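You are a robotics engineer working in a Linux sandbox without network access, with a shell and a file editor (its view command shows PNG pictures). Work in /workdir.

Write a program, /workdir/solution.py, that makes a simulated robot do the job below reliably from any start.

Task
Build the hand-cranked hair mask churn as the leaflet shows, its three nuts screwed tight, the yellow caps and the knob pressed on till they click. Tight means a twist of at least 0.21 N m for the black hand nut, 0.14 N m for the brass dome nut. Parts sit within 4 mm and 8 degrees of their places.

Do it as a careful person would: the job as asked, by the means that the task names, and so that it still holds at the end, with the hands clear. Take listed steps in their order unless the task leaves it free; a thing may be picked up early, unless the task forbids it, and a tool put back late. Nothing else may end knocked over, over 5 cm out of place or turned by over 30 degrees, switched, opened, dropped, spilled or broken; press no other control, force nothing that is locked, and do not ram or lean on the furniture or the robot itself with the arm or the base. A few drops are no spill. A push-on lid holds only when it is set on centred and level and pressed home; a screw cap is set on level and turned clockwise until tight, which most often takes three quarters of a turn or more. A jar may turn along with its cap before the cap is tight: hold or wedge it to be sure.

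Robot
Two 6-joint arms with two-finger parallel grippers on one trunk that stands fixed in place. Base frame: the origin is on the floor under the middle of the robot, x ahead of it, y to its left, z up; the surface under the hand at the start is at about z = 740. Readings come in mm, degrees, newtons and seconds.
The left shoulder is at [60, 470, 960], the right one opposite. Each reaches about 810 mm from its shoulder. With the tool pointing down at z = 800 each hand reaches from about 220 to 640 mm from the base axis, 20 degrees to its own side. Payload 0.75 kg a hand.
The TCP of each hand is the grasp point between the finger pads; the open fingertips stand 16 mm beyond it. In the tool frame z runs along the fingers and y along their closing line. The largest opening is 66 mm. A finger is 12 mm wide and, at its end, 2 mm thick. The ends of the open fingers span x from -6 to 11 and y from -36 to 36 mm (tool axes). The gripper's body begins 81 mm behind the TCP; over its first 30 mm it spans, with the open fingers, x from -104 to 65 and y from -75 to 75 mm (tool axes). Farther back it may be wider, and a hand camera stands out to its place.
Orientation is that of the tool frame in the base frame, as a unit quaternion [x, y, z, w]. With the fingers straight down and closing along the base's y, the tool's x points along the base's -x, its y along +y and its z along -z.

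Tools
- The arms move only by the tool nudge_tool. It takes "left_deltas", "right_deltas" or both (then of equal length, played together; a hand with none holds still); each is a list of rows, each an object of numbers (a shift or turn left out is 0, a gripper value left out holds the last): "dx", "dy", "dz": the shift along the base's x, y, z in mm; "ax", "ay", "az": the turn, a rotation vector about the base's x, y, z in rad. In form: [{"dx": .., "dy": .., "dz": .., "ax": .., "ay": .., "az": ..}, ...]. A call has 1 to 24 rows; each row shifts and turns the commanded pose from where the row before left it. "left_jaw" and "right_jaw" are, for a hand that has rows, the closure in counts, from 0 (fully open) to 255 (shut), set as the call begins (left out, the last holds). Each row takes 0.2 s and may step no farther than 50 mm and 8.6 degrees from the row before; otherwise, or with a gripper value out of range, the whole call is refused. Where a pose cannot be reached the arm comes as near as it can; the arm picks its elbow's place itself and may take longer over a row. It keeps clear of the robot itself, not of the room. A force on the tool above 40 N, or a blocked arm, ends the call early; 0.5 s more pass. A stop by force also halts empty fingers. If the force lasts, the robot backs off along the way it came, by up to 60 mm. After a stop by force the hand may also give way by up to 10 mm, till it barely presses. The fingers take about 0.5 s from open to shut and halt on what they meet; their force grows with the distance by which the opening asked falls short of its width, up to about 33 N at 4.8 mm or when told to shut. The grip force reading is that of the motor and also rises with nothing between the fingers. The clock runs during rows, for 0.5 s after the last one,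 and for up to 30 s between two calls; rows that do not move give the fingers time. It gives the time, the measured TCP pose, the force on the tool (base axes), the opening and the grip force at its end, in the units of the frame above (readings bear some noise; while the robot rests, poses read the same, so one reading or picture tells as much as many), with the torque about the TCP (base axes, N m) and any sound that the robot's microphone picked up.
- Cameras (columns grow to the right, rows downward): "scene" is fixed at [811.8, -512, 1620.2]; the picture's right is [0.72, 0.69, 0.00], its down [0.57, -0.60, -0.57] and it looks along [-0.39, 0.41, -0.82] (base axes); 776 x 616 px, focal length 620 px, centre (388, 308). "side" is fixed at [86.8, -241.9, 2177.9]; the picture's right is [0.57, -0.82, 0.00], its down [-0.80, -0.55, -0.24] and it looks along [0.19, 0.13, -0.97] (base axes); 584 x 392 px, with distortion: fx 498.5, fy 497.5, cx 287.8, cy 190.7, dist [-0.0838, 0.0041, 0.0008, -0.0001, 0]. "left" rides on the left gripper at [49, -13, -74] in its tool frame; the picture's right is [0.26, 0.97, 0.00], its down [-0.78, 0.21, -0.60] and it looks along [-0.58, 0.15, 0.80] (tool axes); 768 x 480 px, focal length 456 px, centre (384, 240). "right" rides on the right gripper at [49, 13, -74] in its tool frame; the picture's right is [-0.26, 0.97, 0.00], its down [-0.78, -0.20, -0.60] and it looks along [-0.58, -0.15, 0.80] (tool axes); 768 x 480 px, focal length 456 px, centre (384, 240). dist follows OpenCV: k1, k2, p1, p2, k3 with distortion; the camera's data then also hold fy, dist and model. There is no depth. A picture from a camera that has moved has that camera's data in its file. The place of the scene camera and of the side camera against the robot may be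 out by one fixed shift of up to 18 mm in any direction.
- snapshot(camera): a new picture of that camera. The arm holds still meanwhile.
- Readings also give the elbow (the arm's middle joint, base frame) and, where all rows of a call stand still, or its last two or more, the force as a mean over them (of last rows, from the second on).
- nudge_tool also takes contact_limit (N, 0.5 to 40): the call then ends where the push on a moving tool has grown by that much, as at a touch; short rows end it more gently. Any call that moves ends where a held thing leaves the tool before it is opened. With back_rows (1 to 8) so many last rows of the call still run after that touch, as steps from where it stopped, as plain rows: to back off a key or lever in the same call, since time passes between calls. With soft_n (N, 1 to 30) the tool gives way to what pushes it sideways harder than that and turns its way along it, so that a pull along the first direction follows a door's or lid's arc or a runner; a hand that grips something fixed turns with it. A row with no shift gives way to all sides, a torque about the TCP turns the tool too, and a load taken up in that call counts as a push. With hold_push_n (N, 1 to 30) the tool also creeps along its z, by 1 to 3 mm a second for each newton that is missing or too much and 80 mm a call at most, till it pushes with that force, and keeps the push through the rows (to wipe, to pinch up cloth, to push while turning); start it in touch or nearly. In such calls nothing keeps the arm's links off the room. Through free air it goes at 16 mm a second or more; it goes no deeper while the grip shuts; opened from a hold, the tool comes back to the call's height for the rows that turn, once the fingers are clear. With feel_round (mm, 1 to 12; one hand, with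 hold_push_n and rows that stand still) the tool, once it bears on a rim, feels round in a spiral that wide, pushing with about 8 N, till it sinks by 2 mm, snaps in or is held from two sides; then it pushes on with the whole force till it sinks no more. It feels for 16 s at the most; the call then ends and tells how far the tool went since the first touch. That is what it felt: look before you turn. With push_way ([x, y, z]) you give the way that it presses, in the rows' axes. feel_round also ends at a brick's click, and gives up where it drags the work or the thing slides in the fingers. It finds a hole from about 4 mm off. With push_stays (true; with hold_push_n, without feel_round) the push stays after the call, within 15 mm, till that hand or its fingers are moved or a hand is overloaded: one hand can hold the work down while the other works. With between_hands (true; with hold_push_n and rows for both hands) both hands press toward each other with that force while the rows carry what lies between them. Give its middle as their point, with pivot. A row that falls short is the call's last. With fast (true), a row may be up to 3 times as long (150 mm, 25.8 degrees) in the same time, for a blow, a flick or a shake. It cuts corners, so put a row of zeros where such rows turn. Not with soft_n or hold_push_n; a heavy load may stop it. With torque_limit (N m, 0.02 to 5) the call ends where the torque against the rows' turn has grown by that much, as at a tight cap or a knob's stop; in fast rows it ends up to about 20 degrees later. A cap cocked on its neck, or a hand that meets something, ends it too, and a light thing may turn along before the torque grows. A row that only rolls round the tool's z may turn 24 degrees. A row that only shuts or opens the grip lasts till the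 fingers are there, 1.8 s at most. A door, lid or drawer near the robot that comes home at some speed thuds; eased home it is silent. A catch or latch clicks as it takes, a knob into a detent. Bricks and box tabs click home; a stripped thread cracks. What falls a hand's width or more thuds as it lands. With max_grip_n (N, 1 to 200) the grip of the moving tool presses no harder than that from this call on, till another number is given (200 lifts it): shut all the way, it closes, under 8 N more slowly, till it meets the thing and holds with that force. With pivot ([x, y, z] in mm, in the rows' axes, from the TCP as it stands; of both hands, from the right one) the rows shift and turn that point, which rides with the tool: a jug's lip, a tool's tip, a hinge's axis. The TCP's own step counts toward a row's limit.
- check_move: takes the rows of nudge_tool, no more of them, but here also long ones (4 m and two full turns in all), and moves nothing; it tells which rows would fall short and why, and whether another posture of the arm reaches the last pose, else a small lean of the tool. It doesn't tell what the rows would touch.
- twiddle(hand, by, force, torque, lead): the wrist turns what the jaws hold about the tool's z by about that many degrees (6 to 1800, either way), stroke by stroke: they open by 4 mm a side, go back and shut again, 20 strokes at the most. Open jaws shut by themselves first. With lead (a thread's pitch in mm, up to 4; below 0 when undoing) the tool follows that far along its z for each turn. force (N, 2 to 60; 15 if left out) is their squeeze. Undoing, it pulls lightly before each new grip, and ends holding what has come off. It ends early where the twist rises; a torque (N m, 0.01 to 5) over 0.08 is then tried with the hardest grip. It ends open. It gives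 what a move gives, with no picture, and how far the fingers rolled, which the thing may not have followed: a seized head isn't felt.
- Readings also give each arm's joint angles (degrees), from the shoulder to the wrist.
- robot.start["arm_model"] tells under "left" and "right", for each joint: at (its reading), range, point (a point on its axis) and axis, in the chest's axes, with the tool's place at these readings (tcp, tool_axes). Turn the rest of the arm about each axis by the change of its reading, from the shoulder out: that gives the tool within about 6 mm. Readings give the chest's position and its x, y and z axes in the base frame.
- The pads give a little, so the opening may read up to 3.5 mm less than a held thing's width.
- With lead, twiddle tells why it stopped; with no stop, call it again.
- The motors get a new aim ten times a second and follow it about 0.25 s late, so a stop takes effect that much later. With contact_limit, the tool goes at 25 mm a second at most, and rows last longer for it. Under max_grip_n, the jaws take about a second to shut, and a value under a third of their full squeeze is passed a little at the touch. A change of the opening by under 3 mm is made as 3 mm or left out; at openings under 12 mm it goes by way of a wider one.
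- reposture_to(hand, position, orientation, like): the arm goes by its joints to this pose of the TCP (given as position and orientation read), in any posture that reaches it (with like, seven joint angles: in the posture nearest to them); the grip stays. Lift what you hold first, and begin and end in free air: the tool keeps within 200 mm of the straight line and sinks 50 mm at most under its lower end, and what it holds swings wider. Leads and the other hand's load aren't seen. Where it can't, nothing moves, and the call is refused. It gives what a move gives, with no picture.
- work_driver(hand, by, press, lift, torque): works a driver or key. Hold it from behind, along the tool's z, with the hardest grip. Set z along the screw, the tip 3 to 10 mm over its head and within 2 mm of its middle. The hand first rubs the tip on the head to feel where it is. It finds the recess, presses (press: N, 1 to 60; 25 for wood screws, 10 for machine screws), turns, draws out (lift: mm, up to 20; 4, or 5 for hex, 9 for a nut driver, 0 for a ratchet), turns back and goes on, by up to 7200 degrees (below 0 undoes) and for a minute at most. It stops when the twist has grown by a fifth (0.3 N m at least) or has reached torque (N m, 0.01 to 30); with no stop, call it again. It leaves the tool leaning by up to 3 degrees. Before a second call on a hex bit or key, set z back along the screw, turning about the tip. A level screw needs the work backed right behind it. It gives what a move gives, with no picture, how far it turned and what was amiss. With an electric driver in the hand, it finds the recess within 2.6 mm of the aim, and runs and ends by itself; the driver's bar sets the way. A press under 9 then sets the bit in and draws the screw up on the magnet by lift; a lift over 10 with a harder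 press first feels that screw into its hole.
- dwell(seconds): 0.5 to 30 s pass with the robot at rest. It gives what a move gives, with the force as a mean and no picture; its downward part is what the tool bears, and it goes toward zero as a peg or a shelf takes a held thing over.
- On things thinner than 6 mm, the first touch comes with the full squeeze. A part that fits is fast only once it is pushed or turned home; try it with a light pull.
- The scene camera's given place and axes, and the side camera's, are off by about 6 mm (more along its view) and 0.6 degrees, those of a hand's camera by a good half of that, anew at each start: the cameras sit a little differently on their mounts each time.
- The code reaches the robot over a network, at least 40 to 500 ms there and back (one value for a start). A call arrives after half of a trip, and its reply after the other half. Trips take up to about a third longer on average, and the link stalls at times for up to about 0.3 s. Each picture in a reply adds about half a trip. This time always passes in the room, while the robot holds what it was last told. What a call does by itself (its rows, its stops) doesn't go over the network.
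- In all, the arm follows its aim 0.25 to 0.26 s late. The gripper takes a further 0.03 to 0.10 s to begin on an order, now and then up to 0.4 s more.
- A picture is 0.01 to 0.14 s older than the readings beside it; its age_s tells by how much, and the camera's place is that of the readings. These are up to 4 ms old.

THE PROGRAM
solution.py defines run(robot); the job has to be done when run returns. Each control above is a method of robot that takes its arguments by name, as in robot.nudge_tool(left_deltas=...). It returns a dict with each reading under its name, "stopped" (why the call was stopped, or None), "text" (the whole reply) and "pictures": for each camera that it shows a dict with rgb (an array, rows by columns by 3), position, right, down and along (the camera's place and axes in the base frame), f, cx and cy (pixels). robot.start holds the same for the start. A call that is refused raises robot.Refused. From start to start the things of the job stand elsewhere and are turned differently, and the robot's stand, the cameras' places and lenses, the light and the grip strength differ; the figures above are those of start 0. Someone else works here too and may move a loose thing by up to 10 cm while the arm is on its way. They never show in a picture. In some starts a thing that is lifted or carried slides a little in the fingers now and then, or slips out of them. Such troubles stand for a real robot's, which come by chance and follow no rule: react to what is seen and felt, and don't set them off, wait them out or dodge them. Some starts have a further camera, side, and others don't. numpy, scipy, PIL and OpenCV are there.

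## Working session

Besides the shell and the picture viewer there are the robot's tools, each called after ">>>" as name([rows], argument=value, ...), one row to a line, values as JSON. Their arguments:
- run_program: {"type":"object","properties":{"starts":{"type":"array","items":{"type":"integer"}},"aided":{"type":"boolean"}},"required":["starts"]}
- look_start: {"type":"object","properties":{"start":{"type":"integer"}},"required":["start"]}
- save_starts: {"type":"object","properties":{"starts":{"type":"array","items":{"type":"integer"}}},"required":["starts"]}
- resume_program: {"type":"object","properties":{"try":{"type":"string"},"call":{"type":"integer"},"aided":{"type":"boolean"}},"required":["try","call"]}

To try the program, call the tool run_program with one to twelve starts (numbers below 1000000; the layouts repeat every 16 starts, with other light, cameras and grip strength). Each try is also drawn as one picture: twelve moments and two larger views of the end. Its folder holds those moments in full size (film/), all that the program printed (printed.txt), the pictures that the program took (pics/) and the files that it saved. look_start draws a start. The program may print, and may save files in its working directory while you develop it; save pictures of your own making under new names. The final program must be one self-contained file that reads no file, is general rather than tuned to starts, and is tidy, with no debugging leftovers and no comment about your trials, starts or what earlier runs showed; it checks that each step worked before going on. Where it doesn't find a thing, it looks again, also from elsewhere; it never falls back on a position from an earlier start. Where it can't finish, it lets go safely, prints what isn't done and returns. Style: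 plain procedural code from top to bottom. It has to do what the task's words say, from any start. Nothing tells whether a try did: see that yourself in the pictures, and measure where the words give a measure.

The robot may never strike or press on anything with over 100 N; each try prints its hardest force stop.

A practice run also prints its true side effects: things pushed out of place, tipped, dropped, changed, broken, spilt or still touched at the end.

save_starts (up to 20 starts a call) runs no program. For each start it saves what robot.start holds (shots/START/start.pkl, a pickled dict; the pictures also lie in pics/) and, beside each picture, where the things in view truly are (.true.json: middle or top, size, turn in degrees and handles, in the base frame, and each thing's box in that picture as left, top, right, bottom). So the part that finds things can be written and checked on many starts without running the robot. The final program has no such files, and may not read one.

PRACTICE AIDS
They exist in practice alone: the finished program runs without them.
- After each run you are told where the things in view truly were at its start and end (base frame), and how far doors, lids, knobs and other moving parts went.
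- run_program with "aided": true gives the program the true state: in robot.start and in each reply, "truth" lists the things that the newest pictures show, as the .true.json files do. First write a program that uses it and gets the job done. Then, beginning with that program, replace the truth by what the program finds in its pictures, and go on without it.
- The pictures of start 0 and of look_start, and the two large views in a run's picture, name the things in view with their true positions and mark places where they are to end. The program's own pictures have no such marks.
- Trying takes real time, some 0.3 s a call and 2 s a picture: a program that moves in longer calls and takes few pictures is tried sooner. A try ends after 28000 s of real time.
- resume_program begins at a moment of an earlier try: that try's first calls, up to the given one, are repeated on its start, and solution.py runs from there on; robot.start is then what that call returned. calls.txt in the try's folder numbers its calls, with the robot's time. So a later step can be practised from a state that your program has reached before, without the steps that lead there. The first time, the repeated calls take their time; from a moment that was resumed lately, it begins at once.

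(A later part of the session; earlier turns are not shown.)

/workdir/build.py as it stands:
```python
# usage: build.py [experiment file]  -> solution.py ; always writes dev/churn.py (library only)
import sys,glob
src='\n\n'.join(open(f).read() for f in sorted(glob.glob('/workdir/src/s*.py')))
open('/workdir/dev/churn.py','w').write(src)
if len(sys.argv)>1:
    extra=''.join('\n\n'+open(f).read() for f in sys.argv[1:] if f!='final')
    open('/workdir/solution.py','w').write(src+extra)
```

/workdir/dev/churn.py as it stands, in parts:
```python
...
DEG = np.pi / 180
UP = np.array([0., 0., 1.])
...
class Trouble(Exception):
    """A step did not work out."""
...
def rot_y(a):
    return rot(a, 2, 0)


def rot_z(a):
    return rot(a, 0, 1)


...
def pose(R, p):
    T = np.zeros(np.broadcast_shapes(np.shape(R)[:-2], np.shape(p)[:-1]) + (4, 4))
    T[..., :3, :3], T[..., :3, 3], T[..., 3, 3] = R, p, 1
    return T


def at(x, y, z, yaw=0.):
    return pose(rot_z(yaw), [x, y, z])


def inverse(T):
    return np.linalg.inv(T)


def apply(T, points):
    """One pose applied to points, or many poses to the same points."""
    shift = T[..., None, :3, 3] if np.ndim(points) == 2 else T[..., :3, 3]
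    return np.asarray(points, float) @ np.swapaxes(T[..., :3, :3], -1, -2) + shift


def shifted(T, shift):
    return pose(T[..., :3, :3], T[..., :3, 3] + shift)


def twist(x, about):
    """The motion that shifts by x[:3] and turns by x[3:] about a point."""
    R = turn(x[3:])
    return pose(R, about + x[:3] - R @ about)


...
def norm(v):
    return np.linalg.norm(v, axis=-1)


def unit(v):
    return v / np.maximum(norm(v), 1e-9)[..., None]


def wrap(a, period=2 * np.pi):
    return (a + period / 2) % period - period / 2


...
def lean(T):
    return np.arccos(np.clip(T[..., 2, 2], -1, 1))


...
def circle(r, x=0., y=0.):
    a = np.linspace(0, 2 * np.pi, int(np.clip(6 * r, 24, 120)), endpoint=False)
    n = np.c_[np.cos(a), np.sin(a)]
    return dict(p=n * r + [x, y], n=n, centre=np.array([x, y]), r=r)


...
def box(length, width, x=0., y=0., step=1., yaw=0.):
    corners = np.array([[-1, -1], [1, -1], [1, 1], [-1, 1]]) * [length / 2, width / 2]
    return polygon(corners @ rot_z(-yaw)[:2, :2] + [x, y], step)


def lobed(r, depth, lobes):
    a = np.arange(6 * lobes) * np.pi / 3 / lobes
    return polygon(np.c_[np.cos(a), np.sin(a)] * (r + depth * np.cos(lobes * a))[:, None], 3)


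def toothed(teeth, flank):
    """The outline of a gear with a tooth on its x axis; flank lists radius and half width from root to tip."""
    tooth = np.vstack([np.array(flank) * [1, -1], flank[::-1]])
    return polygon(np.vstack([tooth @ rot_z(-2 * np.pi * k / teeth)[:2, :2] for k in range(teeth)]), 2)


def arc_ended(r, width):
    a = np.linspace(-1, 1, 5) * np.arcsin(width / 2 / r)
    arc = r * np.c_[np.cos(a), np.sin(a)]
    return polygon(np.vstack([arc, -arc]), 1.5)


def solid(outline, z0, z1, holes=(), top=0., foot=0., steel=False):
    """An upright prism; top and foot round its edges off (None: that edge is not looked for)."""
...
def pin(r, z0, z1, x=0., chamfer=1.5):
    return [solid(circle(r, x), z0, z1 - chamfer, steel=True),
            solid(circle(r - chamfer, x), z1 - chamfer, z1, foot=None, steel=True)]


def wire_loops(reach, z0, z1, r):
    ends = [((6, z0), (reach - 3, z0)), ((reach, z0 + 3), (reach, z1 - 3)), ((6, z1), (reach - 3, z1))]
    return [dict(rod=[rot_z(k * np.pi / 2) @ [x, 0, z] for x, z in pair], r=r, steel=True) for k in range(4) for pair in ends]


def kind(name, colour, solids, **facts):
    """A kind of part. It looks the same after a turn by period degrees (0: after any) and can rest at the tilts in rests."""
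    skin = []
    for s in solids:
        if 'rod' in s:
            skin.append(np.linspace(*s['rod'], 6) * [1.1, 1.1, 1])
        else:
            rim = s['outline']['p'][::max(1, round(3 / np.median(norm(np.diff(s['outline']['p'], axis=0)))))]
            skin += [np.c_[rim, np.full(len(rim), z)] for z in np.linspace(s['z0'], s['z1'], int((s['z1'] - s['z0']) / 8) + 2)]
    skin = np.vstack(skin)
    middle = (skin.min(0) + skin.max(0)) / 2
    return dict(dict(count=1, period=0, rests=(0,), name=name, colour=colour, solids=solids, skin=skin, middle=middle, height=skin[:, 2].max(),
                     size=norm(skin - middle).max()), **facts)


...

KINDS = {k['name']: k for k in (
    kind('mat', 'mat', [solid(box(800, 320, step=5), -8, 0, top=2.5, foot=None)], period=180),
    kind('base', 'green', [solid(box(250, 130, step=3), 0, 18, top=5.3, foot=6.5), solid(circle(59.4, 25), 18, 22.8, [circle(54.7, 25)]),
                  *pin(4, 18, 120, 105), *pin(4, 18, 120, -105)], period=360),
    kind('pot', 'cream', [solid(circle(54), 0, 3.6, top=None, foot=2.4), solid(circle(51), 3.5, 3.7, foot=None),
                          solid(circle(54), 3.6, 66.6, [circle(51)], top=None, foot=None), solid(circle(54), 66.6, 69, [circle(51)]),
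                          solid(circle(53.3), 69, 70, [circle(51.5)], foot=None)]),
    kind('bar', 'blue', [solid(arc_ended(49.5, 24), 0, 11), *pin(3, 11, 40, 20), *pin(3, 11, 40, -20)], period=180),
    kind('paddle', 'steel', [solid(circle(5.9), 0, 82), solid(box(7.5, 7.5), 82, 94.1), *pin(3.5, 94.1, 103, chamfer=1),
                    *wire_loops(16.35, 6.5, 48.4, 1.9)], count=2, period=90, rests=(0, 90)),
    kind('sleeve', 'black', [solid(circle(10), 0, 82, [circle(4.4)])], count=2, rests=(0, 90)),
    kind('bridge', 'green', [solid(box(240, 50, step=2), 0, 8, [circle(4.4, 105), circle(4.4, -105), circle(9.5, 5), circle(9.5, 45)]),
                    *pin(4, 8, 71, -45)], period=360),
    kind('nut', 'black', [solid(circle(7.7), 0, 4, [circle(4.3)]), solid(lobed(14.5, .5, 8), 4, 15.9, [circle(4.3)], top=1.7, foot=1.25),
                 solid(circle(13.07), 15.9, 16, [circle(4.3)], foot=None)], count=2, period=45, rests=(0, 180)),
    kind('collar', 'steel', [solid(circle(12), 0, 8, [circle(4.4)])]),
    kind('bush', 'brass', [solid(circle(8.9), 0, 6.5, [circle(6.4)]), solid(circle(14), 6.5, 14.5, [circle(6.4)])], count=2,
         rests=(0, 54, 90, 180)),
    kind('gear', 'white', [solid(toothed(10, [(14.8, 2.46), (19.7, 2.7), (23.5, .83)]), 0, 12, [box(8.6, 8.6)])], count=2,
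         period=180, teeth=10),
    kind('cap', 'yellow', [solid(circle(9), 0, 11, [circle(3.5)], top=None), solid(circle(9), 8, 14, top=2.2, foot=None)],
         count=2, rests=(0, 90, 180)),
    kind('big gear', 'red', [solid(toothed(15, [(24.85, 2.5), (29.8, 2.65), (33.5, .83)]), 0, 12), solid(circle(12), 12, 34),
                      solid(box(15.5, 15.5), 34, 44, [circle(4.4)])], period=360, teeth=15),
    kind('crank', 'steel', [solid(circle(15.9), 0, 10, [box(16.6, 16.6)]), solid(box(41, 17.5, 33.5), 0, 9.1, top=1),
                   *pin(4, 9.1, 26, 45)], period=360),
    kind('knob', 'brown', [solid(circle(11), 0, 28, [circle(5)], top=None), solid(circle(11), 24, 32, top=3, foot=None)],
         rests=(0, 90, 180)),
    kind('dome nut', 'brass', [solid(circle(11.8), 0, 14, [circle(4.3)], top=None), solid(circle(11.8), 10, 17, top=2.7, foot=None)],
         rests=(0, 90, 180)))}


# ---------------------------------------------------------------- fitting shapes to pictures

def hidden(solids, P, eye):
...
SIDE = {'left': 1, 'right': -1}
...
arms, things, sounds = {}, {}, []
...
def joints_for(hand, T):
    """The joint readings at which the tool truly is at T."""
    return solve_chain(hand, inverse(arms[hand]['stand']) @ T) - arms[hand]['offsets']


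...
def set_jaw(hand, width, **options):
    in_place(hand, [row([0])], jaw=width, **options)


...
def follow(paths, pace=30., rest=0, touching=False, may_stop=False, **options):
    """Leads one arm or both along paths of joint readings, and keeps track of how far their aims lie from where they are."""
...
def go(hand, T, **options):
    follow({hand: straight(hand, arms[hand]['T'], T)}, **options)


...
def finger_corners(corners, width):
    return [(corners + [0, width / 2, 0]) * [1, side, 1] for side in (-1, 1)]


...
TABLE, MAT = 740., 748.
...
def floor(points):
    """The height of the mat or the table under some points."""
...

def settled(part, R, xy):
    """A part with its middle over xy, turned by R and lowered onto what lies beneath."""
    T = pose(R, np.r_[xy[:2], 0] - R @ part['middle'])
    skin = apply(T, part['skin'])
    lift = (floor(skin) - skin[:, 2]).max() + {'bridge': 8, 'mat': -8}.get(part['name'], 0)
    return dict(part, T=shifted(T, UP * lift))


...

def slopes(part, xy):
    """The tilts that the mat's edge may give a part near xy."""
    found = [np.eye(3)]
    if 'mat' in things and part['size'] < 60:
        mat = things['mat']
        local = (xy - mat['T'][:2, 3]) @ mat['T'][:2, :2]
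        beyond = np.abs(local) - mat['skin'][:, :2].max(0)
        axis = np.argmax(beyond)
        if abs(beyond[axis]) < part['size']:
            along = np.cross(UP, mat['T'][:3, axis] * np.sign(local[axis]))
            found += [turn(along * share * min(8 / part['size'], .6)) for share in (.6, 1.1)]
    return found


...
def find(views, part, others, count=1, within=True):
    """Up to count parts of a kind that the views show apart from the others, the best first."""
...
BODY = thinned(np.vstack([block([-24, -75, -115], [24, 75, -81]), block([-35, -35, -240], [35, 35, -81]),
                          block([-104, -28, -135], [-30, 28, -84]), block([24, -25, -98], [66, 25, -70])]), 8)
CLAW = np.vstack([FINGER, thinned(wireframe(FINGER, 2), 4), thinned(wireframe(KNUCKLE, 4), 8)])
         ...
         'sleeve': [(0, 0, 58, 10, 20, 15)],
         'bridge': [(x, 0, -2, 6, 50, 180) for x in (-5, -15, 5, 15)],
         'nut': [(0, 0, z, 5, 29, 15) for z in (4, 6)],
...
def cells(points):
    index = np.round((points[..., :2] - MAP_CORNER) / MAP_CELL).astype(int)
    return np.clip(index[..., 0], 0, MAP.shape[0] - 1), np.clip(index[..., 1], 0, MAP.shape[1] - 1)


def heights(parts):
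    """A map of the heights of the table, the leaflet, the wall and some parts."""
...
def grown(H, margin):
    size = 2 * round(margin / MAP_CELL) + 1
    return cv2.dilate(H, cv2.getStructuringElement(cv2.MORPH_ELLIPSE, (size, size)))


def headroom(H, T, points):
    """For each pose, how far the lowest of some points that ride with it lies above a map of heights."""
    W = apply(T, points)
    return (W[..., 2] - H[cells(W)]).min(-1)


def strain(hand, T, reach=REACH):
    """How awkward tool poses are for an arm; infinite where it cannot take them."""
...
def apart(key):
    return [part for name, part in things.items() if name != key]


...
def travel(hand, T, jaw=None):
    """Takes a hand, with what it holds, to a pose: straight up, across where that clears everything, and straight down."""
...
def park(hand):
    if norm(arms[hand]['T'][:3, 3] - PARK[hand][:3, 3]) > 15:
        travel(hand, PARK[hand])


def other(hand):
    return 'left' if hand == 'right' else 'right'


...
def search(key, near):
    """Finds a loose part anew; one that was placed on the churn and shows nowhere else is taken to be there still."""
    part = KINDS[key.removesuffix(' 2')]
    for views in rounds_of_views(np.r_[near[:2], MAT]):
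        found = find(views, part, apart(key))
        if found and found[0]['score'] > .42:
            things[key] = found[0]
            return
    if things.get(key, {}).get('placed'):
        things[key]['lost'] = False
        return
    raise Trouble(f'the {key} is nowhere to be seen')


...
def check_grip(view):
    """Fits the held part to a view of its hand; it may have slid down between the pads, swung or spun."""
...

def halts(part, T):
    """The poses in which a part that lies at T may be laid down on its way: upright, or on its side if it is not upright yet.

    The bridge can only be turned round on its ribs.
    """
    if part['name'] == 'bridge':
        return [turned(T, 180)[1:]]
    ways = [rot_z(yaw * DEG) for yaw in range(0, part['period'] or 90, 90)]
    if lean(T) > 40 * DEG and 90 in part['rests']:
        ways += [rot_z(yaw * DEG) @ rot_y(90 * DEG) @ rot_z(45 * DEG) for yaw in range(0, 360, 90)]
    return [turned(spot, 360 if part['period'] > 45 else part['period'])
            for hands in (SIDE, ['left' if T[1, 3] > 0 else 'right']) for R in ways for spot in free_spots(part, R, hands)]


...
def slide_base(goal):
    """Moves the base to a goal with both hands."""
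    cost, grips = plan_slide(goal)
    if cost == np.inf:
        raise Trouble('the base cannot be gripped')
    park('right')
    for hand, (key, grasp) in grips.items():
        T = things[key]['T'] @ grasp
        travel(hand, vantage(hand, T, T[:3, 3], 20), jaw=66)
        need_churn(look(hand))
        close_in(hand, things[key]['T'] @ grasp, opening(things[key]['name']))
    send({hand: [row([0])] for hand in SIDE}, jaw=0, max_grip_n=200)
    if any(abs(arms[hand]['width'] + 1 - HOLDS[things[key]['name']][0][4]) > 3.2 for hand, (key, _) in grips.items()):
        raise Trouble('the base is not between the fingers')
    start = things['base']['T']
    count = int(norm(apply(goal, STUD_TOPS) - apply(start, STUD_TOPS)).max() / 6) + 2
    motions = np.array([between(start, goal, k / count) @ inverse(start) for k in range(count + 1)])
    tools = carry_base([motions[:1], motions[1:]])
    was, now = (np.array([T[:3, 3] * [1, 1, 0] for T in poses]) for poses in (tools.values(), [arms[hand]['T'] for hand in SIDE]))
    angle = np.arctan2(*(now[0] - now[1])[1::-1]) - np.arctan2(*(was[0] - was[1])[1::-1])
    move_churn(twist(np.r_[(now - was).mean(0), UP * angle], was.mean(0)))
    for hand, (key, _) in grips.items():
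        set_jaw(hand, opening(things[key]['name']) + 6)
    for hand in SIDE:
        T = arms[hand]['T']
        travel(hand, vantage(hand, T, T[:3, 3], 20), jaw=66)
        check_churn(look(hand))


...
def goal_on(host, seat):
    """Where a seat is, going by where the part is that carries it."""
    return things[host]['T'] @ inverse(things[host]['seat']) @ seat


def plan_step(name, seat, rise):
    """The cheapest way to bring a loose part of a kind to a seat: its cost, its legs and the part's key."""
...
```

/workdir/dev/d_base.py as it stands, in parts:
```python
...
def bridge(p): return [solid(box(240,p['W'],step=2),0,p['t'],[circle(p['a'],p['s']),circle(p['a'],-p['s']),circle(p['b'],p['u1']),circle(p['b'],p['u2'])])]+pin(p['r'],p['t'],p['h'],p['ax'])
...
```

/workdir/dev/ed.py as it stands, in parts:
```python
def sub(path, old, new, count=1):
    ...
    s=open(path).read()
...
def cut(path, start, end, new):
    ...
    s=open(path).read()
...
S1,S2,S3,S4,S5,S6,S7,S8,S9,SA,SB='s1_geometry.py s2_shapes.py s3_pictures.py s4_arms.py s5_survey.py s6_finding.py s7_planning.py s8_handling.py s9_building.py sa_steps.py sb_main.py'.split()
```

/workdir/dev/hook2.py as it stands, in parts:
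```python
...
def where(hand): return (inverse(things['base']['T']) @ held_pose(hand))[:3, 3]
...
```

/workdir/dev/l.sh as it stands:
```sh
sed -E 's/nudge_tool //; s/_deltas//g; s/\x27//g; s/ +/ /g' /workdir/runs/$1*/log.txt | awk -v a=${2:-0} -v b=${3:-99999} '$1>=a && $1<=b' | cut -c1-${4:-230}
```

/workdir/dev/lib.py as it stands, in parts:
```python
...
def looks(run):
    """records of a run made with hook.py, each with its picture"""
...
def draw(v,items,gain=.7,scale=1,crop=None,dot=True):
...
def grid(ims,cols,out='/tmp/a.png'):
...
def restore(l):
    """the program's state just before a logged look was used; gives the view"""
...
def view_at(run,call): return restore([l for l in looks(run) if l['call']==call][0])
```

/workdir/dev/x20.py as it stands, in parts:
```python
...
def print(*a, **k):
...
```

```bash
cd /workdir; sh dev/l.sh 041_start57 728 815 200 | grep -v "^[0-9]* churn" | cut -c1-200 | head -120
```

```text
728 part bush True 0.74 [ 0.2 -0.1 -0.2] [-0.1 -0.1 0. ] at [ 44.9 -0.2 101.3] tool [ 6.2 20.4 65.8]
728 verify bush 0.74 mine [ 45. 0. 108.8] yaw -15.2 tilt 0.0
728 DONE 11 bush t=1531 20:10
728 plan gear [446.7 15.9] 4.0 [(right, np.float64(4.0), tilt, 25, array([446.8, 21.1, 864. ]))]
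729 {left: 23} t=1538 l p=[ 296. 403.3 1043.4] F=[ 2.2 -1.4 0.7] w=65.9 g=0.1 
730 {right: 24, right_jaw: 0} t=1543 r p=[ 434.1 -338. 864.6] F=[-2.6 0.1 1.5] w=65.5 g=0.1 
731 {right: 8, right_jaw: 0} t=1546 r p=[ 461.7 -354.1 804. ] F=[ 0.6 -0.2 1.1] w=65.5 g=0.1 
732 {right: 5} t=1547 r p=[ 461.8 -353.2 779.9] F=[ 0.8 -0.4 2.4] w=65.5 g=0.0 
733 part gear True 0.91 [-0.3 -0.5 0.7] [ 0. -0.1 -0. ] at [-341.5 -36.3 -0.2] tool [-24.2 -25. 32.9]
734 {right: 3} t=1549 r p=[ 463.6 -352.3 805.1] F=[-0.7 -0.1 -4.4] w=65.5 g=0.1 
735 {right: 4, right_jaw: 27} t=1550 r p=[ 479.4 -325.9 814.9] F=[-3.2 -1.5 1.8] w=58.7 g=0.0 
736 {right: 4} t=1552 r p=[ 480.1 -326.3 787.4] F=[-0.8 0.4 2.1] w=58.7 g=0.0 
737 {right: 7} t=1554 r p=[ 483.7 -325.3 776.8] F=[-3.5 -1.3 2.4] w=58.7 g=0.1 
738 {right: 7} t=1556 r p=[ 481.2 -326.8 774.9] F=[-4.1 -1.4 1.5] w=58.7 g=0.1 
739 {right: 2} t=1557 r p=[ 481.8 -327.3 768.7] F=[-2.9 -0.1 2.1] w=58.7 g=0.1 
740 {right: 1, max_grip_n: 200, right_jaw: 255} t=1559 r p=[ 483.1 -326.9 769.2] F=[-1.7 -0.3 2.2] w=45.7 g=32.9 
741 {right: 6} t=1560 r p=[ 482.4 -326.7 808.9] F=[-1.4 0.3 -4.1] w=45.7 g=32.8 
742 {right: 24} t=1566 r p=[ 408.9 -206.4 961.5] F=[ 0.6 0.8 -3. ] w=45.7 g=32.7 
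743 {right: 24} t=1572 r p=[405.2 -16.9 967.2] F=[-4.7 -6.2 -1.9] w=45.7 g=33.2 
744 {right: 6} t=1574 r p=[399. 52. 935.3] F=[-3.9 -7. -0.3] w=45.7 g=33.5 
745 grip True (np.float64(0.9), 165) [-0.1 -0.1 -0. ] [0.1 0.2 0.2]
745 part paddle True 0.64 [-0.1 0.5 0. ] [ 0.2 0.2 -1.5] at [ 5.5 0.1 34. ] tool [-51.2 20.5 151.5]
746 {right: 4} t=1576 r p=[450.3 23.9 931.9] F=[-4.3 -4.1 0. ] w=45.7 g=32.8 
747 {right: 11} t=1579 r p=[444.9 28.2 914.9] F=[-2.6 -1.1 1.4] w=45.7 g=33.1 
748 {right: 12} t=1582 r p=[448.2 24.3 913.1] F=[-2.9 -5.7 0.6] w=45.7 g=32.7 
749 {right: 12} t=1586 r p=[449.1 26.3 917.7] F=[-1.1 -1.2 1.5] w=45.7 g=33.0 
750 {right: 12} t=1589 r p=[448.5 25.6 915.1] F=[-2.8 -3.5 0.5] w=45.7 g=33.2 
751 {right: 12} t=1592 r p=[448.3 26.1 913.9] F=[-3.3 -4.7 -0.4] w=45.7 g=33.5 
751 hover 29 [ 0.6 -0.2 27. ]
752 grip True (np.float64(0.88), 165) [-0. -0. 0.] [ 0.2 -0. -0. ]
753 {right: 12} t=1596 r p=[447.7 25.9 918.6] F=[0.4 1. 1.9] w=45.7 g=33.7 
753 hover 29 [ 0.2 0.2 30.8]
754 grip True (np.float64(0.9), 165) [ 0. -0. 0.] [ 0. 0. -0.]
754 aimed gear right [ 0.4 0.1 30.3] mine [ 5.3 -0.8 152.3] yaw -93.3 tilt 0.6 | host mine [ 5.4 -0.1 85.5] yaw -93.1 tilt 0.3 | cam [-50.5 57. 69.5]
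755 {right: 4} t=1599 r p=[447.7 26.5 909.9] F=[0.8 0.1 2.1] w=45.7 g=32.4 
756 {right: 3} t=1600 r p=[447.2 26.1 903.8] F=[-0.2 0.7 2.3] w=45.7 g=32.9 
756 lower 15 True [ 0.3 0.2 15.7] [-0.2 0.7 2.3]
756 lower 15 True [ 0.3 0.2 15.7] [-0.2 0.7 2.3]
756 lower 16 True [ 0.3 0.2 15.7] [-0.2 0.7 2.3]
757 {right: 4} t=1602 r p=[447. 26. 896.] F=[-0.5 0.3 1.6] w=45.7 g=32.9 
757 lower 7 True [ 0.3 -0. 7.7] [-0.5 0.3 1.6]
757 lower 7 True [ 0.3 -0. 7.7] [-0.5 0.3 1.6]
757 lower 7 True [ 0.3 -0. 7.7] [-0.5 0.3 1.6]
757 lower 7 True [ 0.3 -0. 7.7] [-0.5 0.3 1.6]
758 {right: 4} t=1603 r p=[448.3 27.2 894.8] F=[1. 1.8 9.4] w=45.7 g=32.8 
758 lower 0.5 False [1.8 1.5 7.1] [1. 1.8 9.4]
759 {right: 4} t=1604 r p=[448.4 27.6 925.7] F=[ 0.4 0.9 -3.2] w=45.7 g=33.1 
759 PRINT Trouble: the gear does not go into its place.
760 {right: 3} t=1606 r p=[447.9 27. 976.9] F=[ 0.5 1. -3.7] w=45.7 g=33.5 
761 {right: 24} t=1612 r p=[ 366.7 -189.9 978.1] F=[5. 3.3 0.2] w=45.7 g=32.8 
762 {right: 20} t=1616 r p=[ 401.7 -158.7 789.7] F=[-4.6 -2.3 2.1] w=45.7 g=32.9 
763 grip True (np.float64(0.94), 165) [-0. 0. -0.] [-0.1 -0.1 -0. ]
764 {right: 11} t=1620 r p=[ 402.1 -158.2 776.5] F=[-5.1 -3.1 1.5] w=45.7 g=32.5 
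765 {right: 11} t=1623 r p=[ 400.5 -157.3 776.5] F=[-3. -2.1 1. ] w=45.7 g=32.9 
766 {right: 11} t=1626 r p=[ 399.9 -158.6 776.4] F=[-3.9 -2.2 1.6] w=45.7 g=32.9 
767 {right: 11} t=1629 r p=[ 400.8 -158.3 776.7] F=[-3.6 -2.8 1.2] w=45.7 g=33.2 
767 hover 9 [-0.3 0.3 9.6]
768 {right: 4} t=1630 r p=[ 400.6 -158.9 767. ] F=[-3.8 -2.4 3.1] w=45.7 g=32.9 
768 lower -1 True [-1.2 0.2 -0.2] [-3.8 -2.4 3.1]
769 {right: 1} t=1631 r p=[ 401. -158.7 766.9] F=[-2.6 -1.9 2.4] w=45.7 g=32.6 
770 {right: 1, right_jaw: 27} t=1632 r p=[ 401.7 -158.8 767.2] F=[-1.1 -1.3 1.9] w=58.9 g=0.1 
771 {right: 2} t=1633 r p=[ 401.7 -159.6 791.3] F=[-0.8 -0.4 -3.5] w=58.9 g=0.0 
772 {right: 24} t=1639 r p=[ 346.2 -329.2 996.3] F=[5.4 2.1 0.3] w=58.9 g=0.1 
773 {right: 10} t=1641 r p=[ 296.6 -400.7 1044. ] F=[4.9 1. 0.7] w=58.9 g=0.1 
773 plan gear [446.4 15.4] 4.6 [(right, np.float64(4.6), tilt, 20, array([446.3, 20.6, 864.2]))]
774 {right: 24, right_jaw: 0} t=1647 r p=[ 401.1 -230.6 865.1] F=[-4.1 -2. 1.8] w=65.9 g=0.2 
775 {right: 9, right_jaw: 0} t=1650 r p=[ 407.9 -188.8 779.2] F=[-3.9 -2.2 1.7] w=65.9 g=0.0 
776 part gear False 0.91 [0. 0. 0.] [0. 0. 0.] at [-174.4 46.4 -0.5] tool [-24.8 -22.3 32.9]
776 PRINT Trouble: the gear is not where it was.
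777 {right: 2} t=1651 r p=[ 410.6 -187.4 806.2] F=[ 1.2 0. -2.7] w=65.9 g=0.1 
778 {right: 24} t=1657 r p=[ 337.8 -350.6 1005.1] F=[5. 1.9 0.2] w=65.9 g=0.1 
779 {right: 8} t=1659 r p=[ 295. -402.3 1040.9] F=[4.7 2. 1.4] w=65.9 g=0.1 
780 {left: 24, left_jaw: 0} t=1665 l p=[ 394.5 70.8 1001.7] F=[-4.1 5.4 -2. ] w=65.9 g=0.0 
781 {left: 12, left_jaw: 0} t=1668 l p=[315.9 -95.4 932.9] F=[-4.2 8.8 -0.3] w=65.9 g=0.1 
783 {left: 24} t=1674 l p=[ 381.1 272.6 1040.8] F=[ 4.1 -3.5 0.6] w=65.9 g=0.0 
784 {left: 12} t=1677 l p=[ 296.8 402.7 1039.9] F=[ 3.5 -1.3 0.8] w=65.9 g=0.1 
785 {right: 17, right_jaw: 0} t=1681 r p=[ 330. -151.5 936.1] F=[-3.8 -4.1 -0.7] w=65.9 g=0.0 
787 {right: 10, right_jaw: 0} t=1684 r p=[ 283.4 -205.5 936.5] F=[ 3. 4.6 -0.5] w=65.9 g=0.1 
789 {right: 24, right_jaw: 0} t=1690 r p=[348.5 -31.5 933.9] F=[-4.4 -7.1 -1.3] w=65.9 g=0.0 
790 {right: 1, right_jaw: 0} t=1690 r p=[348.8 -30.8 933.8] F=[-3.7 -6.9 -2. ] w=65.9 g=0.1 
792 {right: 19, right_jaw: 0} t=1695 r p=[ 409.4 -187.3 939.6] F=[ 5.8 4.5 -0.8] w=65.9 g=0.0 
794 {right: 11, right_jaw: 0} t=1698 r p=[ 332. -204.4 935.1] F=[ 5. 3.9 -0.3] w=65.9 g=0.0 
796 {right: 16} t=1703 r p=[ 295.8 -401. 1040.9] F=[4.3 1.4 1.5] w=65.9 g=0.0 
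796 found gear 0.75 [ 435.3 -194.9 754.1] tilt 0 was [ 397.9 -158.5 754. ]
796 plan gear [446.4 15.4] 4.2 [(right, np.float64(4.2), tilt, -30, array([446.3, 20.6, 864.2]))]
797 {right: 24, right_jaw: 0} t=1710 r p=[ 440.8 -188.8 794.1] F=[-7.1 -3.8 1. ] w=65.9 g=0.0 
798 {right: 1, right_jaw: 0} t=1710 r p=[ 441.2 -188.4 794.1] F=[-5.5 -3.1 0.9] w=65.9 g=0.1 
799 part gear True 0.85 [-0.5 -0.4 0. ] [-0.1 0.2 -0.2] at [-210.7 9.1 -0.6] tool [ 6.1 0. 49.7]
800 {right: 2, right_jaw: 27} t=1712 r p=[ 446. -200.1 808.5] F=[ 8.2 3.8 -3.1] w=58.9 g=0.0 
801 {right: 4} t=1713 r p=[ 444.8 -196.5 781.9] F=[0.2 0.6 2.2] w=58.9 g=0.1 
802 {right: 7} t=1715 r p=[ 445. -199.2 770.3] F=[-4.9 -2.3 1.9] w=58.9 g=0.1 
803 {right: 3} t=1717 r p=[ 445.2 -199. 760.3] F=[-5.1 -2.9 2.4] w=58.9 g=0.1 
804 {right: 1, max_grip_n: 200, right_jaw: 255} t=1718 r p=[ 446.3 -198.7 760.2] F=[-3.7 -1.6 2.1] w=45.7 g=32.6 
805 {right: 6} t=1720 r p=[ 444.4 -199.7 800.2] F=[ 1. -0.2 -3.4] w=45.7 g=33.2 
806 {right: 24} t=1726 r p=[ 425.7 -110.7 1009.8] F=[-6. -5.2 -1.9] w=45.7 g=32.8 
807 {right: 16} t=1730 r p=[503.4 -7.2 948.4] F=[-9.2 -7.8 -1.8] w=45.7 g=33.0 
808 {right: 4} t=1731 r p=[498.4 -11.2 920.2] F=[2.8 2.1 2.1] w=45.7 g=33.3 
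809 grip True (np.float64(0.9), 197) [-0.3 0. 3.3] [ 0.4 1.4 -1.5]
809 part paddle True 0.66 [0.6 0.8 0. ] [-0.3 -0.3 1.1] at [ 6.4 -0.5 34. ] tool [ 50.1 -35.5 138.8]
810 {right: 2} t=1734 r p=[498.4 -11.5 949.2] F=[ 0.4 1.2 -3. ] w=45.7 g=32.7 
811 {right: 6} t=1736 r p=[446.6 17.1 930. ] F=[ 7.3 8.4 -0.8] w=45.7 g=32.8 
812 {right: 11} t=1739 r p=[448.4 16.5 905.6] F=[-6.4 -6.7 -0.5] w=45.7 g=33.2 
813 {right: 12} t=1742 r p=[451.3 16.5 912.5] F=[-5.4 -3.8 -0.8] w=45.7 g=33.0 
814 {right: 12} t=1745 r p=[449.9 17.3 913.6] F=[-2.6 -2.3 0.5] w=45.7 g=33.1 
815 {right: 12} t=1748 r p=[450.2 16.8 911.5] F=[-4.6 -4.4 -1.2] w=45.7 g=32.9 
```

```bash
cd /workdir/dev; export OMP_NUM_THREADS=1; cat > t_rest.py <<'E'
from lib import *
from scipy.spatial import ConvexHull
def com(k):
    m=0;c=np.zeros(3)
    for s in k['solids']:
        rho=7.8 if s['steel'] or k['colour'] in('steel','brass') else 1.2
        if 'rod' in s: w=np.pi*s['r']**2*norm(s['rod'][1]-s['rod'][0])*rho; p=(s['rod'][0]+s['rod'][1])/2
        else:
            P=np.float32(s['outline']['p']); w=(cv2.contourArea(P)-sum(cv2.contourArea(np.float32(h['p'])) for h in s['holes']))*(s['z1']-s['z0'])*rho; p=np.r_[(P.min(0)+P.max(0))/2,(s['z0']+s['z1'])/2]
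        m+=w;c+=w*p
    return c/m
rng=np.random.default_rng(0)
for n,k in KINDS.items():
    if n in('mat','base'): continue
    c=com(k); S=k['skin'][ConvexHull(k['skin']).vertices]-c
    D=unit(rng.normal(size=(1500,3)))
    for step in np.geomspace(.06,.001,300):
        E=unit(D+step*rng.normal(size=D.shape)); b=(E@S.T).max(1)<(D@S.T).max(1); D[b]=E[b]
    tilt=np.degrees(np.arccos(-D[:,2])); spin=-np.degrees(np.arctan2(D[:,1],D[:,0])); per=360/k['teeth'] if 'teeth' in k else k['period']
    spin=np.where((tilt<3)|(tilt>177),0,spin%per if per else 0); out=[]
    left=np.ones(len(D),bool)
    while left.any():
        i=np.flatnonzero(left)[0]; near=left&(abs(tilt-tilt[i])<4)&(abs(wrap(spin-spin[i],per or 360))<8); out.append((near.mean().round(2),np.median(tilt[near]).round(),np.median(spin[near]).round(),(S@D[i]).max().round(1))); left&=~near
    print(n,c.round(1),[tuple(map(float,o)) for o in sorted(out,reverse=True) if o[0]>.01])
E
python3 t_rest.py
```

```text
pot [ 0.   0.  24.6] [(0.52, 90.0, 0.0, 54.0), (0.29, 0.0, 0.0, 24.6), (0.19, 180.0, 0.0, 45.4)]
bar [ 0.  0. 11.] [(0.41, 109.0, 90.0, 11.4), (0.15, 0.0, 0.0, 11.0), (0.07, 91.0, 90.0, 12.0), (0.06, 96.0, 90.0, 11.9), (0.03, 102.0, 90.0, 11.8), (0.02, 77.0, 90.0, 14.2), (0.02, 65.0, 90.0, 15.5), (0.02, 48.0, 90.0, 16.3), (0.02, 41.0, 90.0, 16.1), (0.02, 20.0, 90.0, 14.5), (0.02, 13.0, 90.0, 13.5), (0.02, 6.0, 90.0, 12.1)]
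paddle [ 0.   0.  42.6] [(0.9, 90.0, 45.0, 12.7), (0.08, 96.0, 45.0, 13.0)]
sleeve [ 0.  0. 41.] [(0.98, 90.0, 0.0, 9.9)]
bridge [-8.2  0.  10.4] [(0.15, 109.0, 270.0, 23.0), (0.15, 109.0, 90.0, 22.9), (0.13, 0.0, 0.0, 10.4), (0.04, 159.0, 1.0, 44.1), (0.03, 91.0, 90.0, 24.9), (0.02, 95.0, 270.0, 24.6), (0.02, 90.0, 270.0, 25.0), (0.02, 82.0, 90.0, 26.2), (0.02, 79.0, 270.0, 26.5), (0.02, 37.0, 270.0, 23.2), (0.02, 30.0, 90.0, 21.6), (0.02, 22.0, 90.0, 18.3)]
nut [0.  0.  9.5] [(0.35, 0.0, 0.0, 9.5), (0.33, 90.0, 24.0, 14.1), (0.28, 180.0, 0.0, 6.5), (0.03, 90.0, 9.0, 14.5)]
collar [0. 0. 4.] [(0.35, 180.0, 0.0, 4.0), (0.33, 0.0, 0.0, 4.0), (0.32, 90.0, 0.0, 11.9)]
bush [0.  0.  9.3] [(0.32, 180.0, 0.0, 5.2), (0.28, 90.0, 0.0, 13.9), (0.25, 51.0, 0.0, 12.6), (0.14, 0.0, 0.0, 9.3)]
gear [0. 0. 6.] [(0.38, 0.0, 0.0, 6.0), (0.35, 180.0, 0.0, 6.0), (0.26, 90.0, 18.0, 22.4)]
cap [0.  0.  7.6] [(0.64, 90.0, 0.0, 8.9), (0.18, 180.0, 0.0, 6.4), (0.18, 0.0, 0.0, 7.7)]
big gear [ 0.3  0.  11.4] [(0.58, 126.0, 12.0, 27.2), (0.33, 0.0, 0.0, 11.5), (0.07, 129.0, 4.0, 27.3)]
crank [20.3  0.   5.5] [(0.23, 0.0, 0.0, 5.5), (0.1, 90.0, 82.0, 13.1), (0.09, 90.0, 278.0, 13.1), (0.07, 110.0, 278.0, 13.7), (0.05, 110.0, 82.0, 13.7), (0.04, 165.0, 173.0, 13.8), (0.02, 164.0, 192.0, 13.9), (0.02, 157.0, 239.0, 14.6), (0.02, 103.0, 82.0, 13.6)]
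knob [ 0.   0.  17.7] [(0.83, 90.0, 0.0, 10.9), (0.1, 180.0, 0.0, 14.3), (0.07, 0.0, 0.0, 17.7)]
dome nut [0.  0.  9.4] [(0.6, 90.0, 0.0, 11.7), (0.21, 180.0, 0.0, 7.6), (0.19, 0.0, 0.0, 9.4)]
```

```bash
cd /workdir/dev; export OMP_NUM_THREADS=1; cat > t_tmp.py <<'E'
from lib import *
v=view_at('041_start57',754); check_grip(v); a=arms['right']
goal=goal_on('paddle' if norm(things['paddle']['seat'][:3,3]-[5,0,34])<1 else 'paddle 2',at(5,0,116,-90*DEG))
print(a['grip'].round(2)); T=goal@inverse(a['grip']); B=inverse(things['base']['T'])
print((B@T).round(2))
H=heights(apart(a['held']))
for w in (45.7,50,59):
    for g in (0,2):
        P=np.vstack(finger_corners(CLAW,w)); W=apply(T,P); r=W[:,2]-(grown(H,g) if g else H)[cells(W)]; i=r.argmin(); print(w,g,r.min().round(1),P[i],apply(B,W[i]))
grid([draw(v,[p for k,p in things.items() if k!='mat'])],1)
E
python3 t_tmp.py
```

```text
[[-0.53 -0.73 -0.43  7.16]
 [-0.81  0.59 -0.   -0.03]
 [ 0.25  0.34 -0.9  20.46]
 [ 0.    0.    0.    1.  ]]
[[ -0.7    0.63   0.33   3.51]
 [  0.57   0.78  -0.27   1.17]
 [ -0.43   0.    -0.9  137.57]
 [  0.     0.     0.     1.  ]]
45.7 0 -5.8 [ 19.   -31.48 -38.  ] [-42.33  -2.2  163.7 ]
45.7 2 -7.3 [ 19.   -31.48 -38.  ] [-42.33  -2.2  163.7 ]
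50 0 -5.8 [ 19.   -33.62 -38.  ] [-43.68  -3.87 163.69]
50 2 -7.3 [ 19.   -33.62 -38.  ] [-43.68  -3.87 163.69]
59 0 -2.9 [ 23.75 -34.5  -43.5 ] [-49.39  -0.36 166.63]
59 2 -7.0 [ 17.77 -35.77 -36.16] [-43.57  -6.72 162.55]
```

View /tmp/a.png

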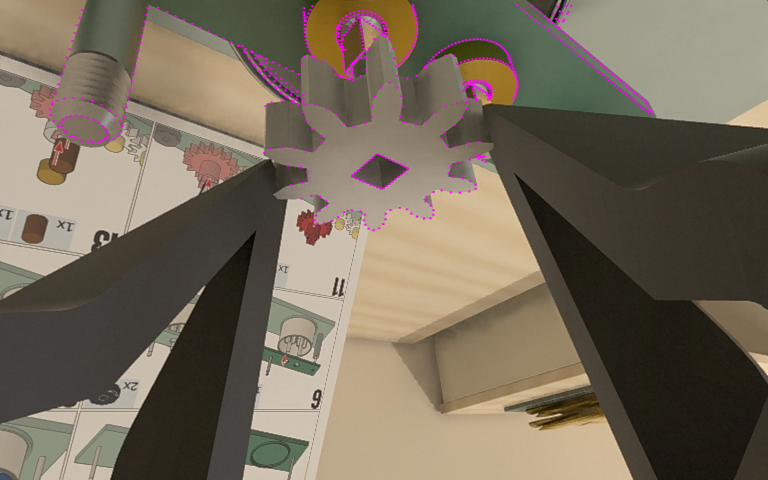

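```bash
cd /workdir; cp -r src dev/src_041; cd dev; export OMP_NUM_THREADS=1; python3 - <<'E'
from ed import *
sub(S2,'''    """A kind of part. It looks the same after a turn by period degrees (0: after any) and can rest at the tilts in rests."""
''','''    """A kind of part, which looks the same after a turn by period degrees (0: after any).

    It can rest at the tilts in rests, and after a fall at those in falls too, each with a turn about its own axis from spins.
    """
''')
sub(S2,"""    return dict(dict(count=1, period=0, rests=(0,), name=name, colour=colour, solids=solids, skin=skin, middle=middle, height=skin[:, 2].max(),
                     size=norm(skin - middle).max()), **facts)
""","""    return dict(dict(count=1, period=0, rests=(0,), falls=(), spins=(45,), name=name, colour=colour, solids=solids, skin=skin,
                     middle=middle, height=skin[:, 2].max(), size=norm(skin - middle).max()), **facts)
""")
cut(S2,"KINDS = {",None,'''KINDS = {k['name']: k for k in (
    kind('mat', 'mat', [solid(box(800, 320, step=5), -8, 0, top=2.5, foot=None)], period=180),
    kind('base', 'green', [solid(box(250, 130, step=3), 0, 18, top=5.3, foot=6.5),
                           solid(circle(59.4, 25), 18, 22.8, [circle(54.7, 25)]), *pin(4, 18, 120, 105), *pin(4, 18, 120, -105)],
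         period=360),
    kind('pot', 'cream', [solid(circle(54), 0, 3.6, top=None, foot=2.4), solid(circle(51), 3.5, 3.7, foot=None),
                          solid(circle(54), 3.6, 66.6, [circle(51)], top=None, foot=None), solid(circle(54), 66.6, 69, [circle(51)]),
                          solid(circle(53.3), 69, 70, [circle(51.5)], foot=None)]),
    kind('bar', 'blue', [solid(arc_ended(49.5, 24), 0, 11), *pin(3, 11, 40, 20), *pin(3, 11, 40, -20)],
         period=180, falls=(90, 109), spins=(90,)),
    kind('paddle', 'steel', [solid(circle(5.9), 0, 82), solid(box(7.5, 7.5), 82, 94.1), *pin(3.5, 94.1, 103, chamfer=1),
                             *wire_loops(16.35, 6.5, 48.4, 1.9)], count=2, period=90, rests=(0, 90)),
    kind('sleeve', 'black', [solid(circle(10), 0, 82, [circle(4.4)])], count=2, rests=(0, 90)),
    kind('bridge', 'green', [solid(box(240, 50, step=2), 0, 8, [circle(4.4, 105), circle(4.4, -105), circle(9.5, 5), circle(9.5, 45)]),
                             *pin(4, 8, 71, -45)], period=360, falls=(90, 109), spins=(90, 270)),
    kind('nut', 'black', [solid(circle(7.7), 0, 4, [circle(4.3)]), solid(lobed(14.5, .5, 8), 4, 15.9, [circle(4.3)], top=1.7, foot=1.25),
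                          solid(circle(13.07), 15.9, 16, [circle(4.3)], foot=None)],
         count=2, period=45, rests=(0, 180), falls=(90,), spins=(22.5,)),
    kind('collar', 'steel', [solid(circle(12), 0, 8, [circle(4.4)])], falls=(90,)),
    kind('bush', 'brass', [solid(circle(8.9), 0, 6.5, [circle(6.4)]), solid(circle(14), 6.5, 14.5, [circle(6.4)])],
         count=2, rests=(0, 54, 90, 180)),
    kind('gear', 'white', [solid(toothed(10, [(14.8, 2.46), (19.7, 2.7), (23.5, .83)]), 0, 12, [box(8.6, 8.6)])],
         count=2, period=180, teeth=10, falls=(90,), spins=(18,)),
    kind('cap', 'yellow', [solid(circle(9), 0, 11, [circle(3.5)], top=None), solid(circle(9), 8, 14, top=2.2, foot=None)],
         count=2, rests=(0, 90, 180)),
    kind('big gear', 'red', [solid(toothed(15, [(24.85, 2.5), (29.8, 2.65), (33.5, .83)]), 0, 12), solid(circle(12), 12, 34),
                             solid(box(15.5, 15.5), 34, 44, [circle(4.4)])], period=360, teeth=15, falls=(90, 127), spins=(12,)),
    kind('crank', 'steel', [solid(circle(15.9), 0, 10, [box(16.6, 16.6)]), solid(box(41, 17.5, 33.5), 0, 9.1, top=1),
                            *pin(4, 9.1, 26, 45)], period=360, falls=(90, 110), spins=(82, 278)),
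    kind('knob', 'brown', [solid(circle(11), 0, 28, [circle(5)], top=None), solid(circle(11), 24, 32, top=3, foot=None)],
         rests=(0, 90, 180)),
    kind('dome nut', 'brass', [solid(circle(11.8), 0, 14, [circle(4.3)], top=None), solid(circle(11.8), 10, 17, top=2.7, foot=None)],
         rests=(0, 90, 180)))}
''')
cut(S6,"def settled(","def slopes(",'''def on_ribs(points):
    """Which points lie over the two ribs of the mat that carry the bridge."""
    if 'mat' not in things:
        return False
    u, v, _ = apply(inverse(things['mat']['T']), points).T
    return (np.abs(np.abs(u) - 90) < 4) & (np.abs(v - 103) < 29)


def settled(part, R, xy):
    """A part with its middle over xy, turned by R and lowered onto what lies beneath."""
    T = pose(R, np.r_[xy[:2], 0] - R @ part['middle'])
    skin = apply(T, part['skin'])
    ground = TABLE if part['name'] == 'mat' else floor(skin) + 8 * (part['name'] == 'bridge') * on_ribs(skin)
    return dict(part, T=shifted(T, UP * (ground - skin[:, 2]).max()))


def attitudes(part):
    """The ways in which a part can rest on level ground."""
    found = []
    for tilt in part['rests'] + part['falls'] * part.get('fallen', False):
        period = 360 if tilt % 180 else 360 / part['teeth'] if 'teeth' in part else part['period']
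        count = int(period * DEG * min(part['size'], 150) / 5) + 1
        found += [rot_z(k * period * DEG / count) @ rot_y(tilt * DEG) @ rot_z(spin * DEG)
                  for k in range(count) for spin in (part['spins'] if tilt % 180 else (0,))]
    return found


''')
sub(S8,"    part = KINDS[key.removesuffix(' 2')]\n","    part = dict(KINDS[key.removesuffix(' 2')], fallen=True)\n")
sub(S7,"'bridge': [(x, 0, -2, 6, 50, 180) for x in (-5, -15, 5, 15)]","'bridge': [(x, 0, z, 6, 50, 180) for z in (-2, 1) for x in (-5, -15, 5, 15)]")
sub(S8,"def halts(part, T):",'''def topple(key):
    """Grips a flat part that leans on its edge by its faces, and tips it till it falls onto its underside."""
    part = things[key]
    slope = rot_z(np.arctan2(*part['T'][2, 1::-1]))
    skin, T = part['skin'] @ slope, part['T'] @ pose(slope, np.zeros(3))
    top = np.array([skin[:, 0].max(), skin[skin[:, 0] > skin[:, 0].max() - 2, 1].mean(), part['solids'][0]['z1'] / 2])
    R = np.array([rot_z(pitch * DEG) @ rot_y(-90 * DEG) @ rot_z(side * 90 * DEG) for pitch in range(-45, 46, 15) for side in (1, -1)])
    tools = T @ pose(R, top - [14, 0, 0] - R @ [3, 0, 15])
    tipping, foot = np.r_[8 * UP, T[:3, 1] * (lean(T) - 45 * DEG)], apply(T, [skin[:, 0].min(), top[1], 0])
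    paths = np.array([tools @ at(0, 0, -45), *(twist(tipping * k / 8, foot) @ tools for k in range(9))])
    room = headroom(grown(heights(apart(key)), 4), paths, np.vstack([BODY, *finger_corners(CLAW, 30)])).min(0)
    costs = {hand: np.where(room > 0, strain(hand, paths).mean(0), np.inf) for hand in SIDE}
    hand = min(SIDE, key=lambda hand: costs[hand].min())
    if costs[hand].min() < np.inf:
        path = paths[:, costs[hand].argmin()]
        park(other(hand))
        travel(hand, path[0], jaw=30)
        part['lost'] = True
        go(hand, path[1], pace=8, rest=1)
        set_jaw(hand, 0, max_grip_n=200)
        follow({hand: joints_for(hand, path[2:])}, rest=1)
        set_jaw(hand, 30)
        go(hand, path[-1] @ at(0, 0, -45), pace=8)


def halts(part, T):''')
sub(SA,"""    if cost == np.inf:
        raise Trouble(f'no hand can bring the {key} to its place')
""","""    if cost == np.inf:
        if things[key]['falls'] and lean(things[key]['T']) > 60 * DEG:
            topple(key)
        raise Trouble(f'no hand can bring the {key} to its place as it lies')
""")
E
python3 ../build.py; cat > t_tmp.py <<'E'
from lib import *
import time
L=[l for l in looks('041_start57') if 999<l['call']<1014]
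V=[restore(l) for l in L]
t=time.time(); F=find(V,dict(KINDS['crank'],fallen=True),apart('crank')); print(time.time()-t)
for f in F: print(f['score'],middle(f),lean(f['T'])/DEG)
things['crank']=F[0]
grid([draw(v,[F[0]],scale=2,crop=400) for v in V],3)
T=F[0]['T']; slope=rot_z(np.arctan2(*T[2,1::-1])); print((T[:3,:3]@slope).round(2))
print(plan_step('crank',at(-45,0,150,90*DEG),46)[0])
E
python3 t_tmp.py
```

```text
12.077504873275757
0.5842316245613953 [ 284.53 -290.11  761.77] 90.23304112109547
0.31729063582984496 [ 266.76 -316.2   768.24] 84.91614158967829
0.28899172546119856 [ 314.43 -294.88  761.41] 90.07547971829284
0.2708601935047791 [296.04  24.84 761.  ] 0.10153905687864628
[[-0.    0.91 -0.4 ]
 [ 0.    0.4   0.91]
 [ 1.    0.   -0.  ]]
inf
```

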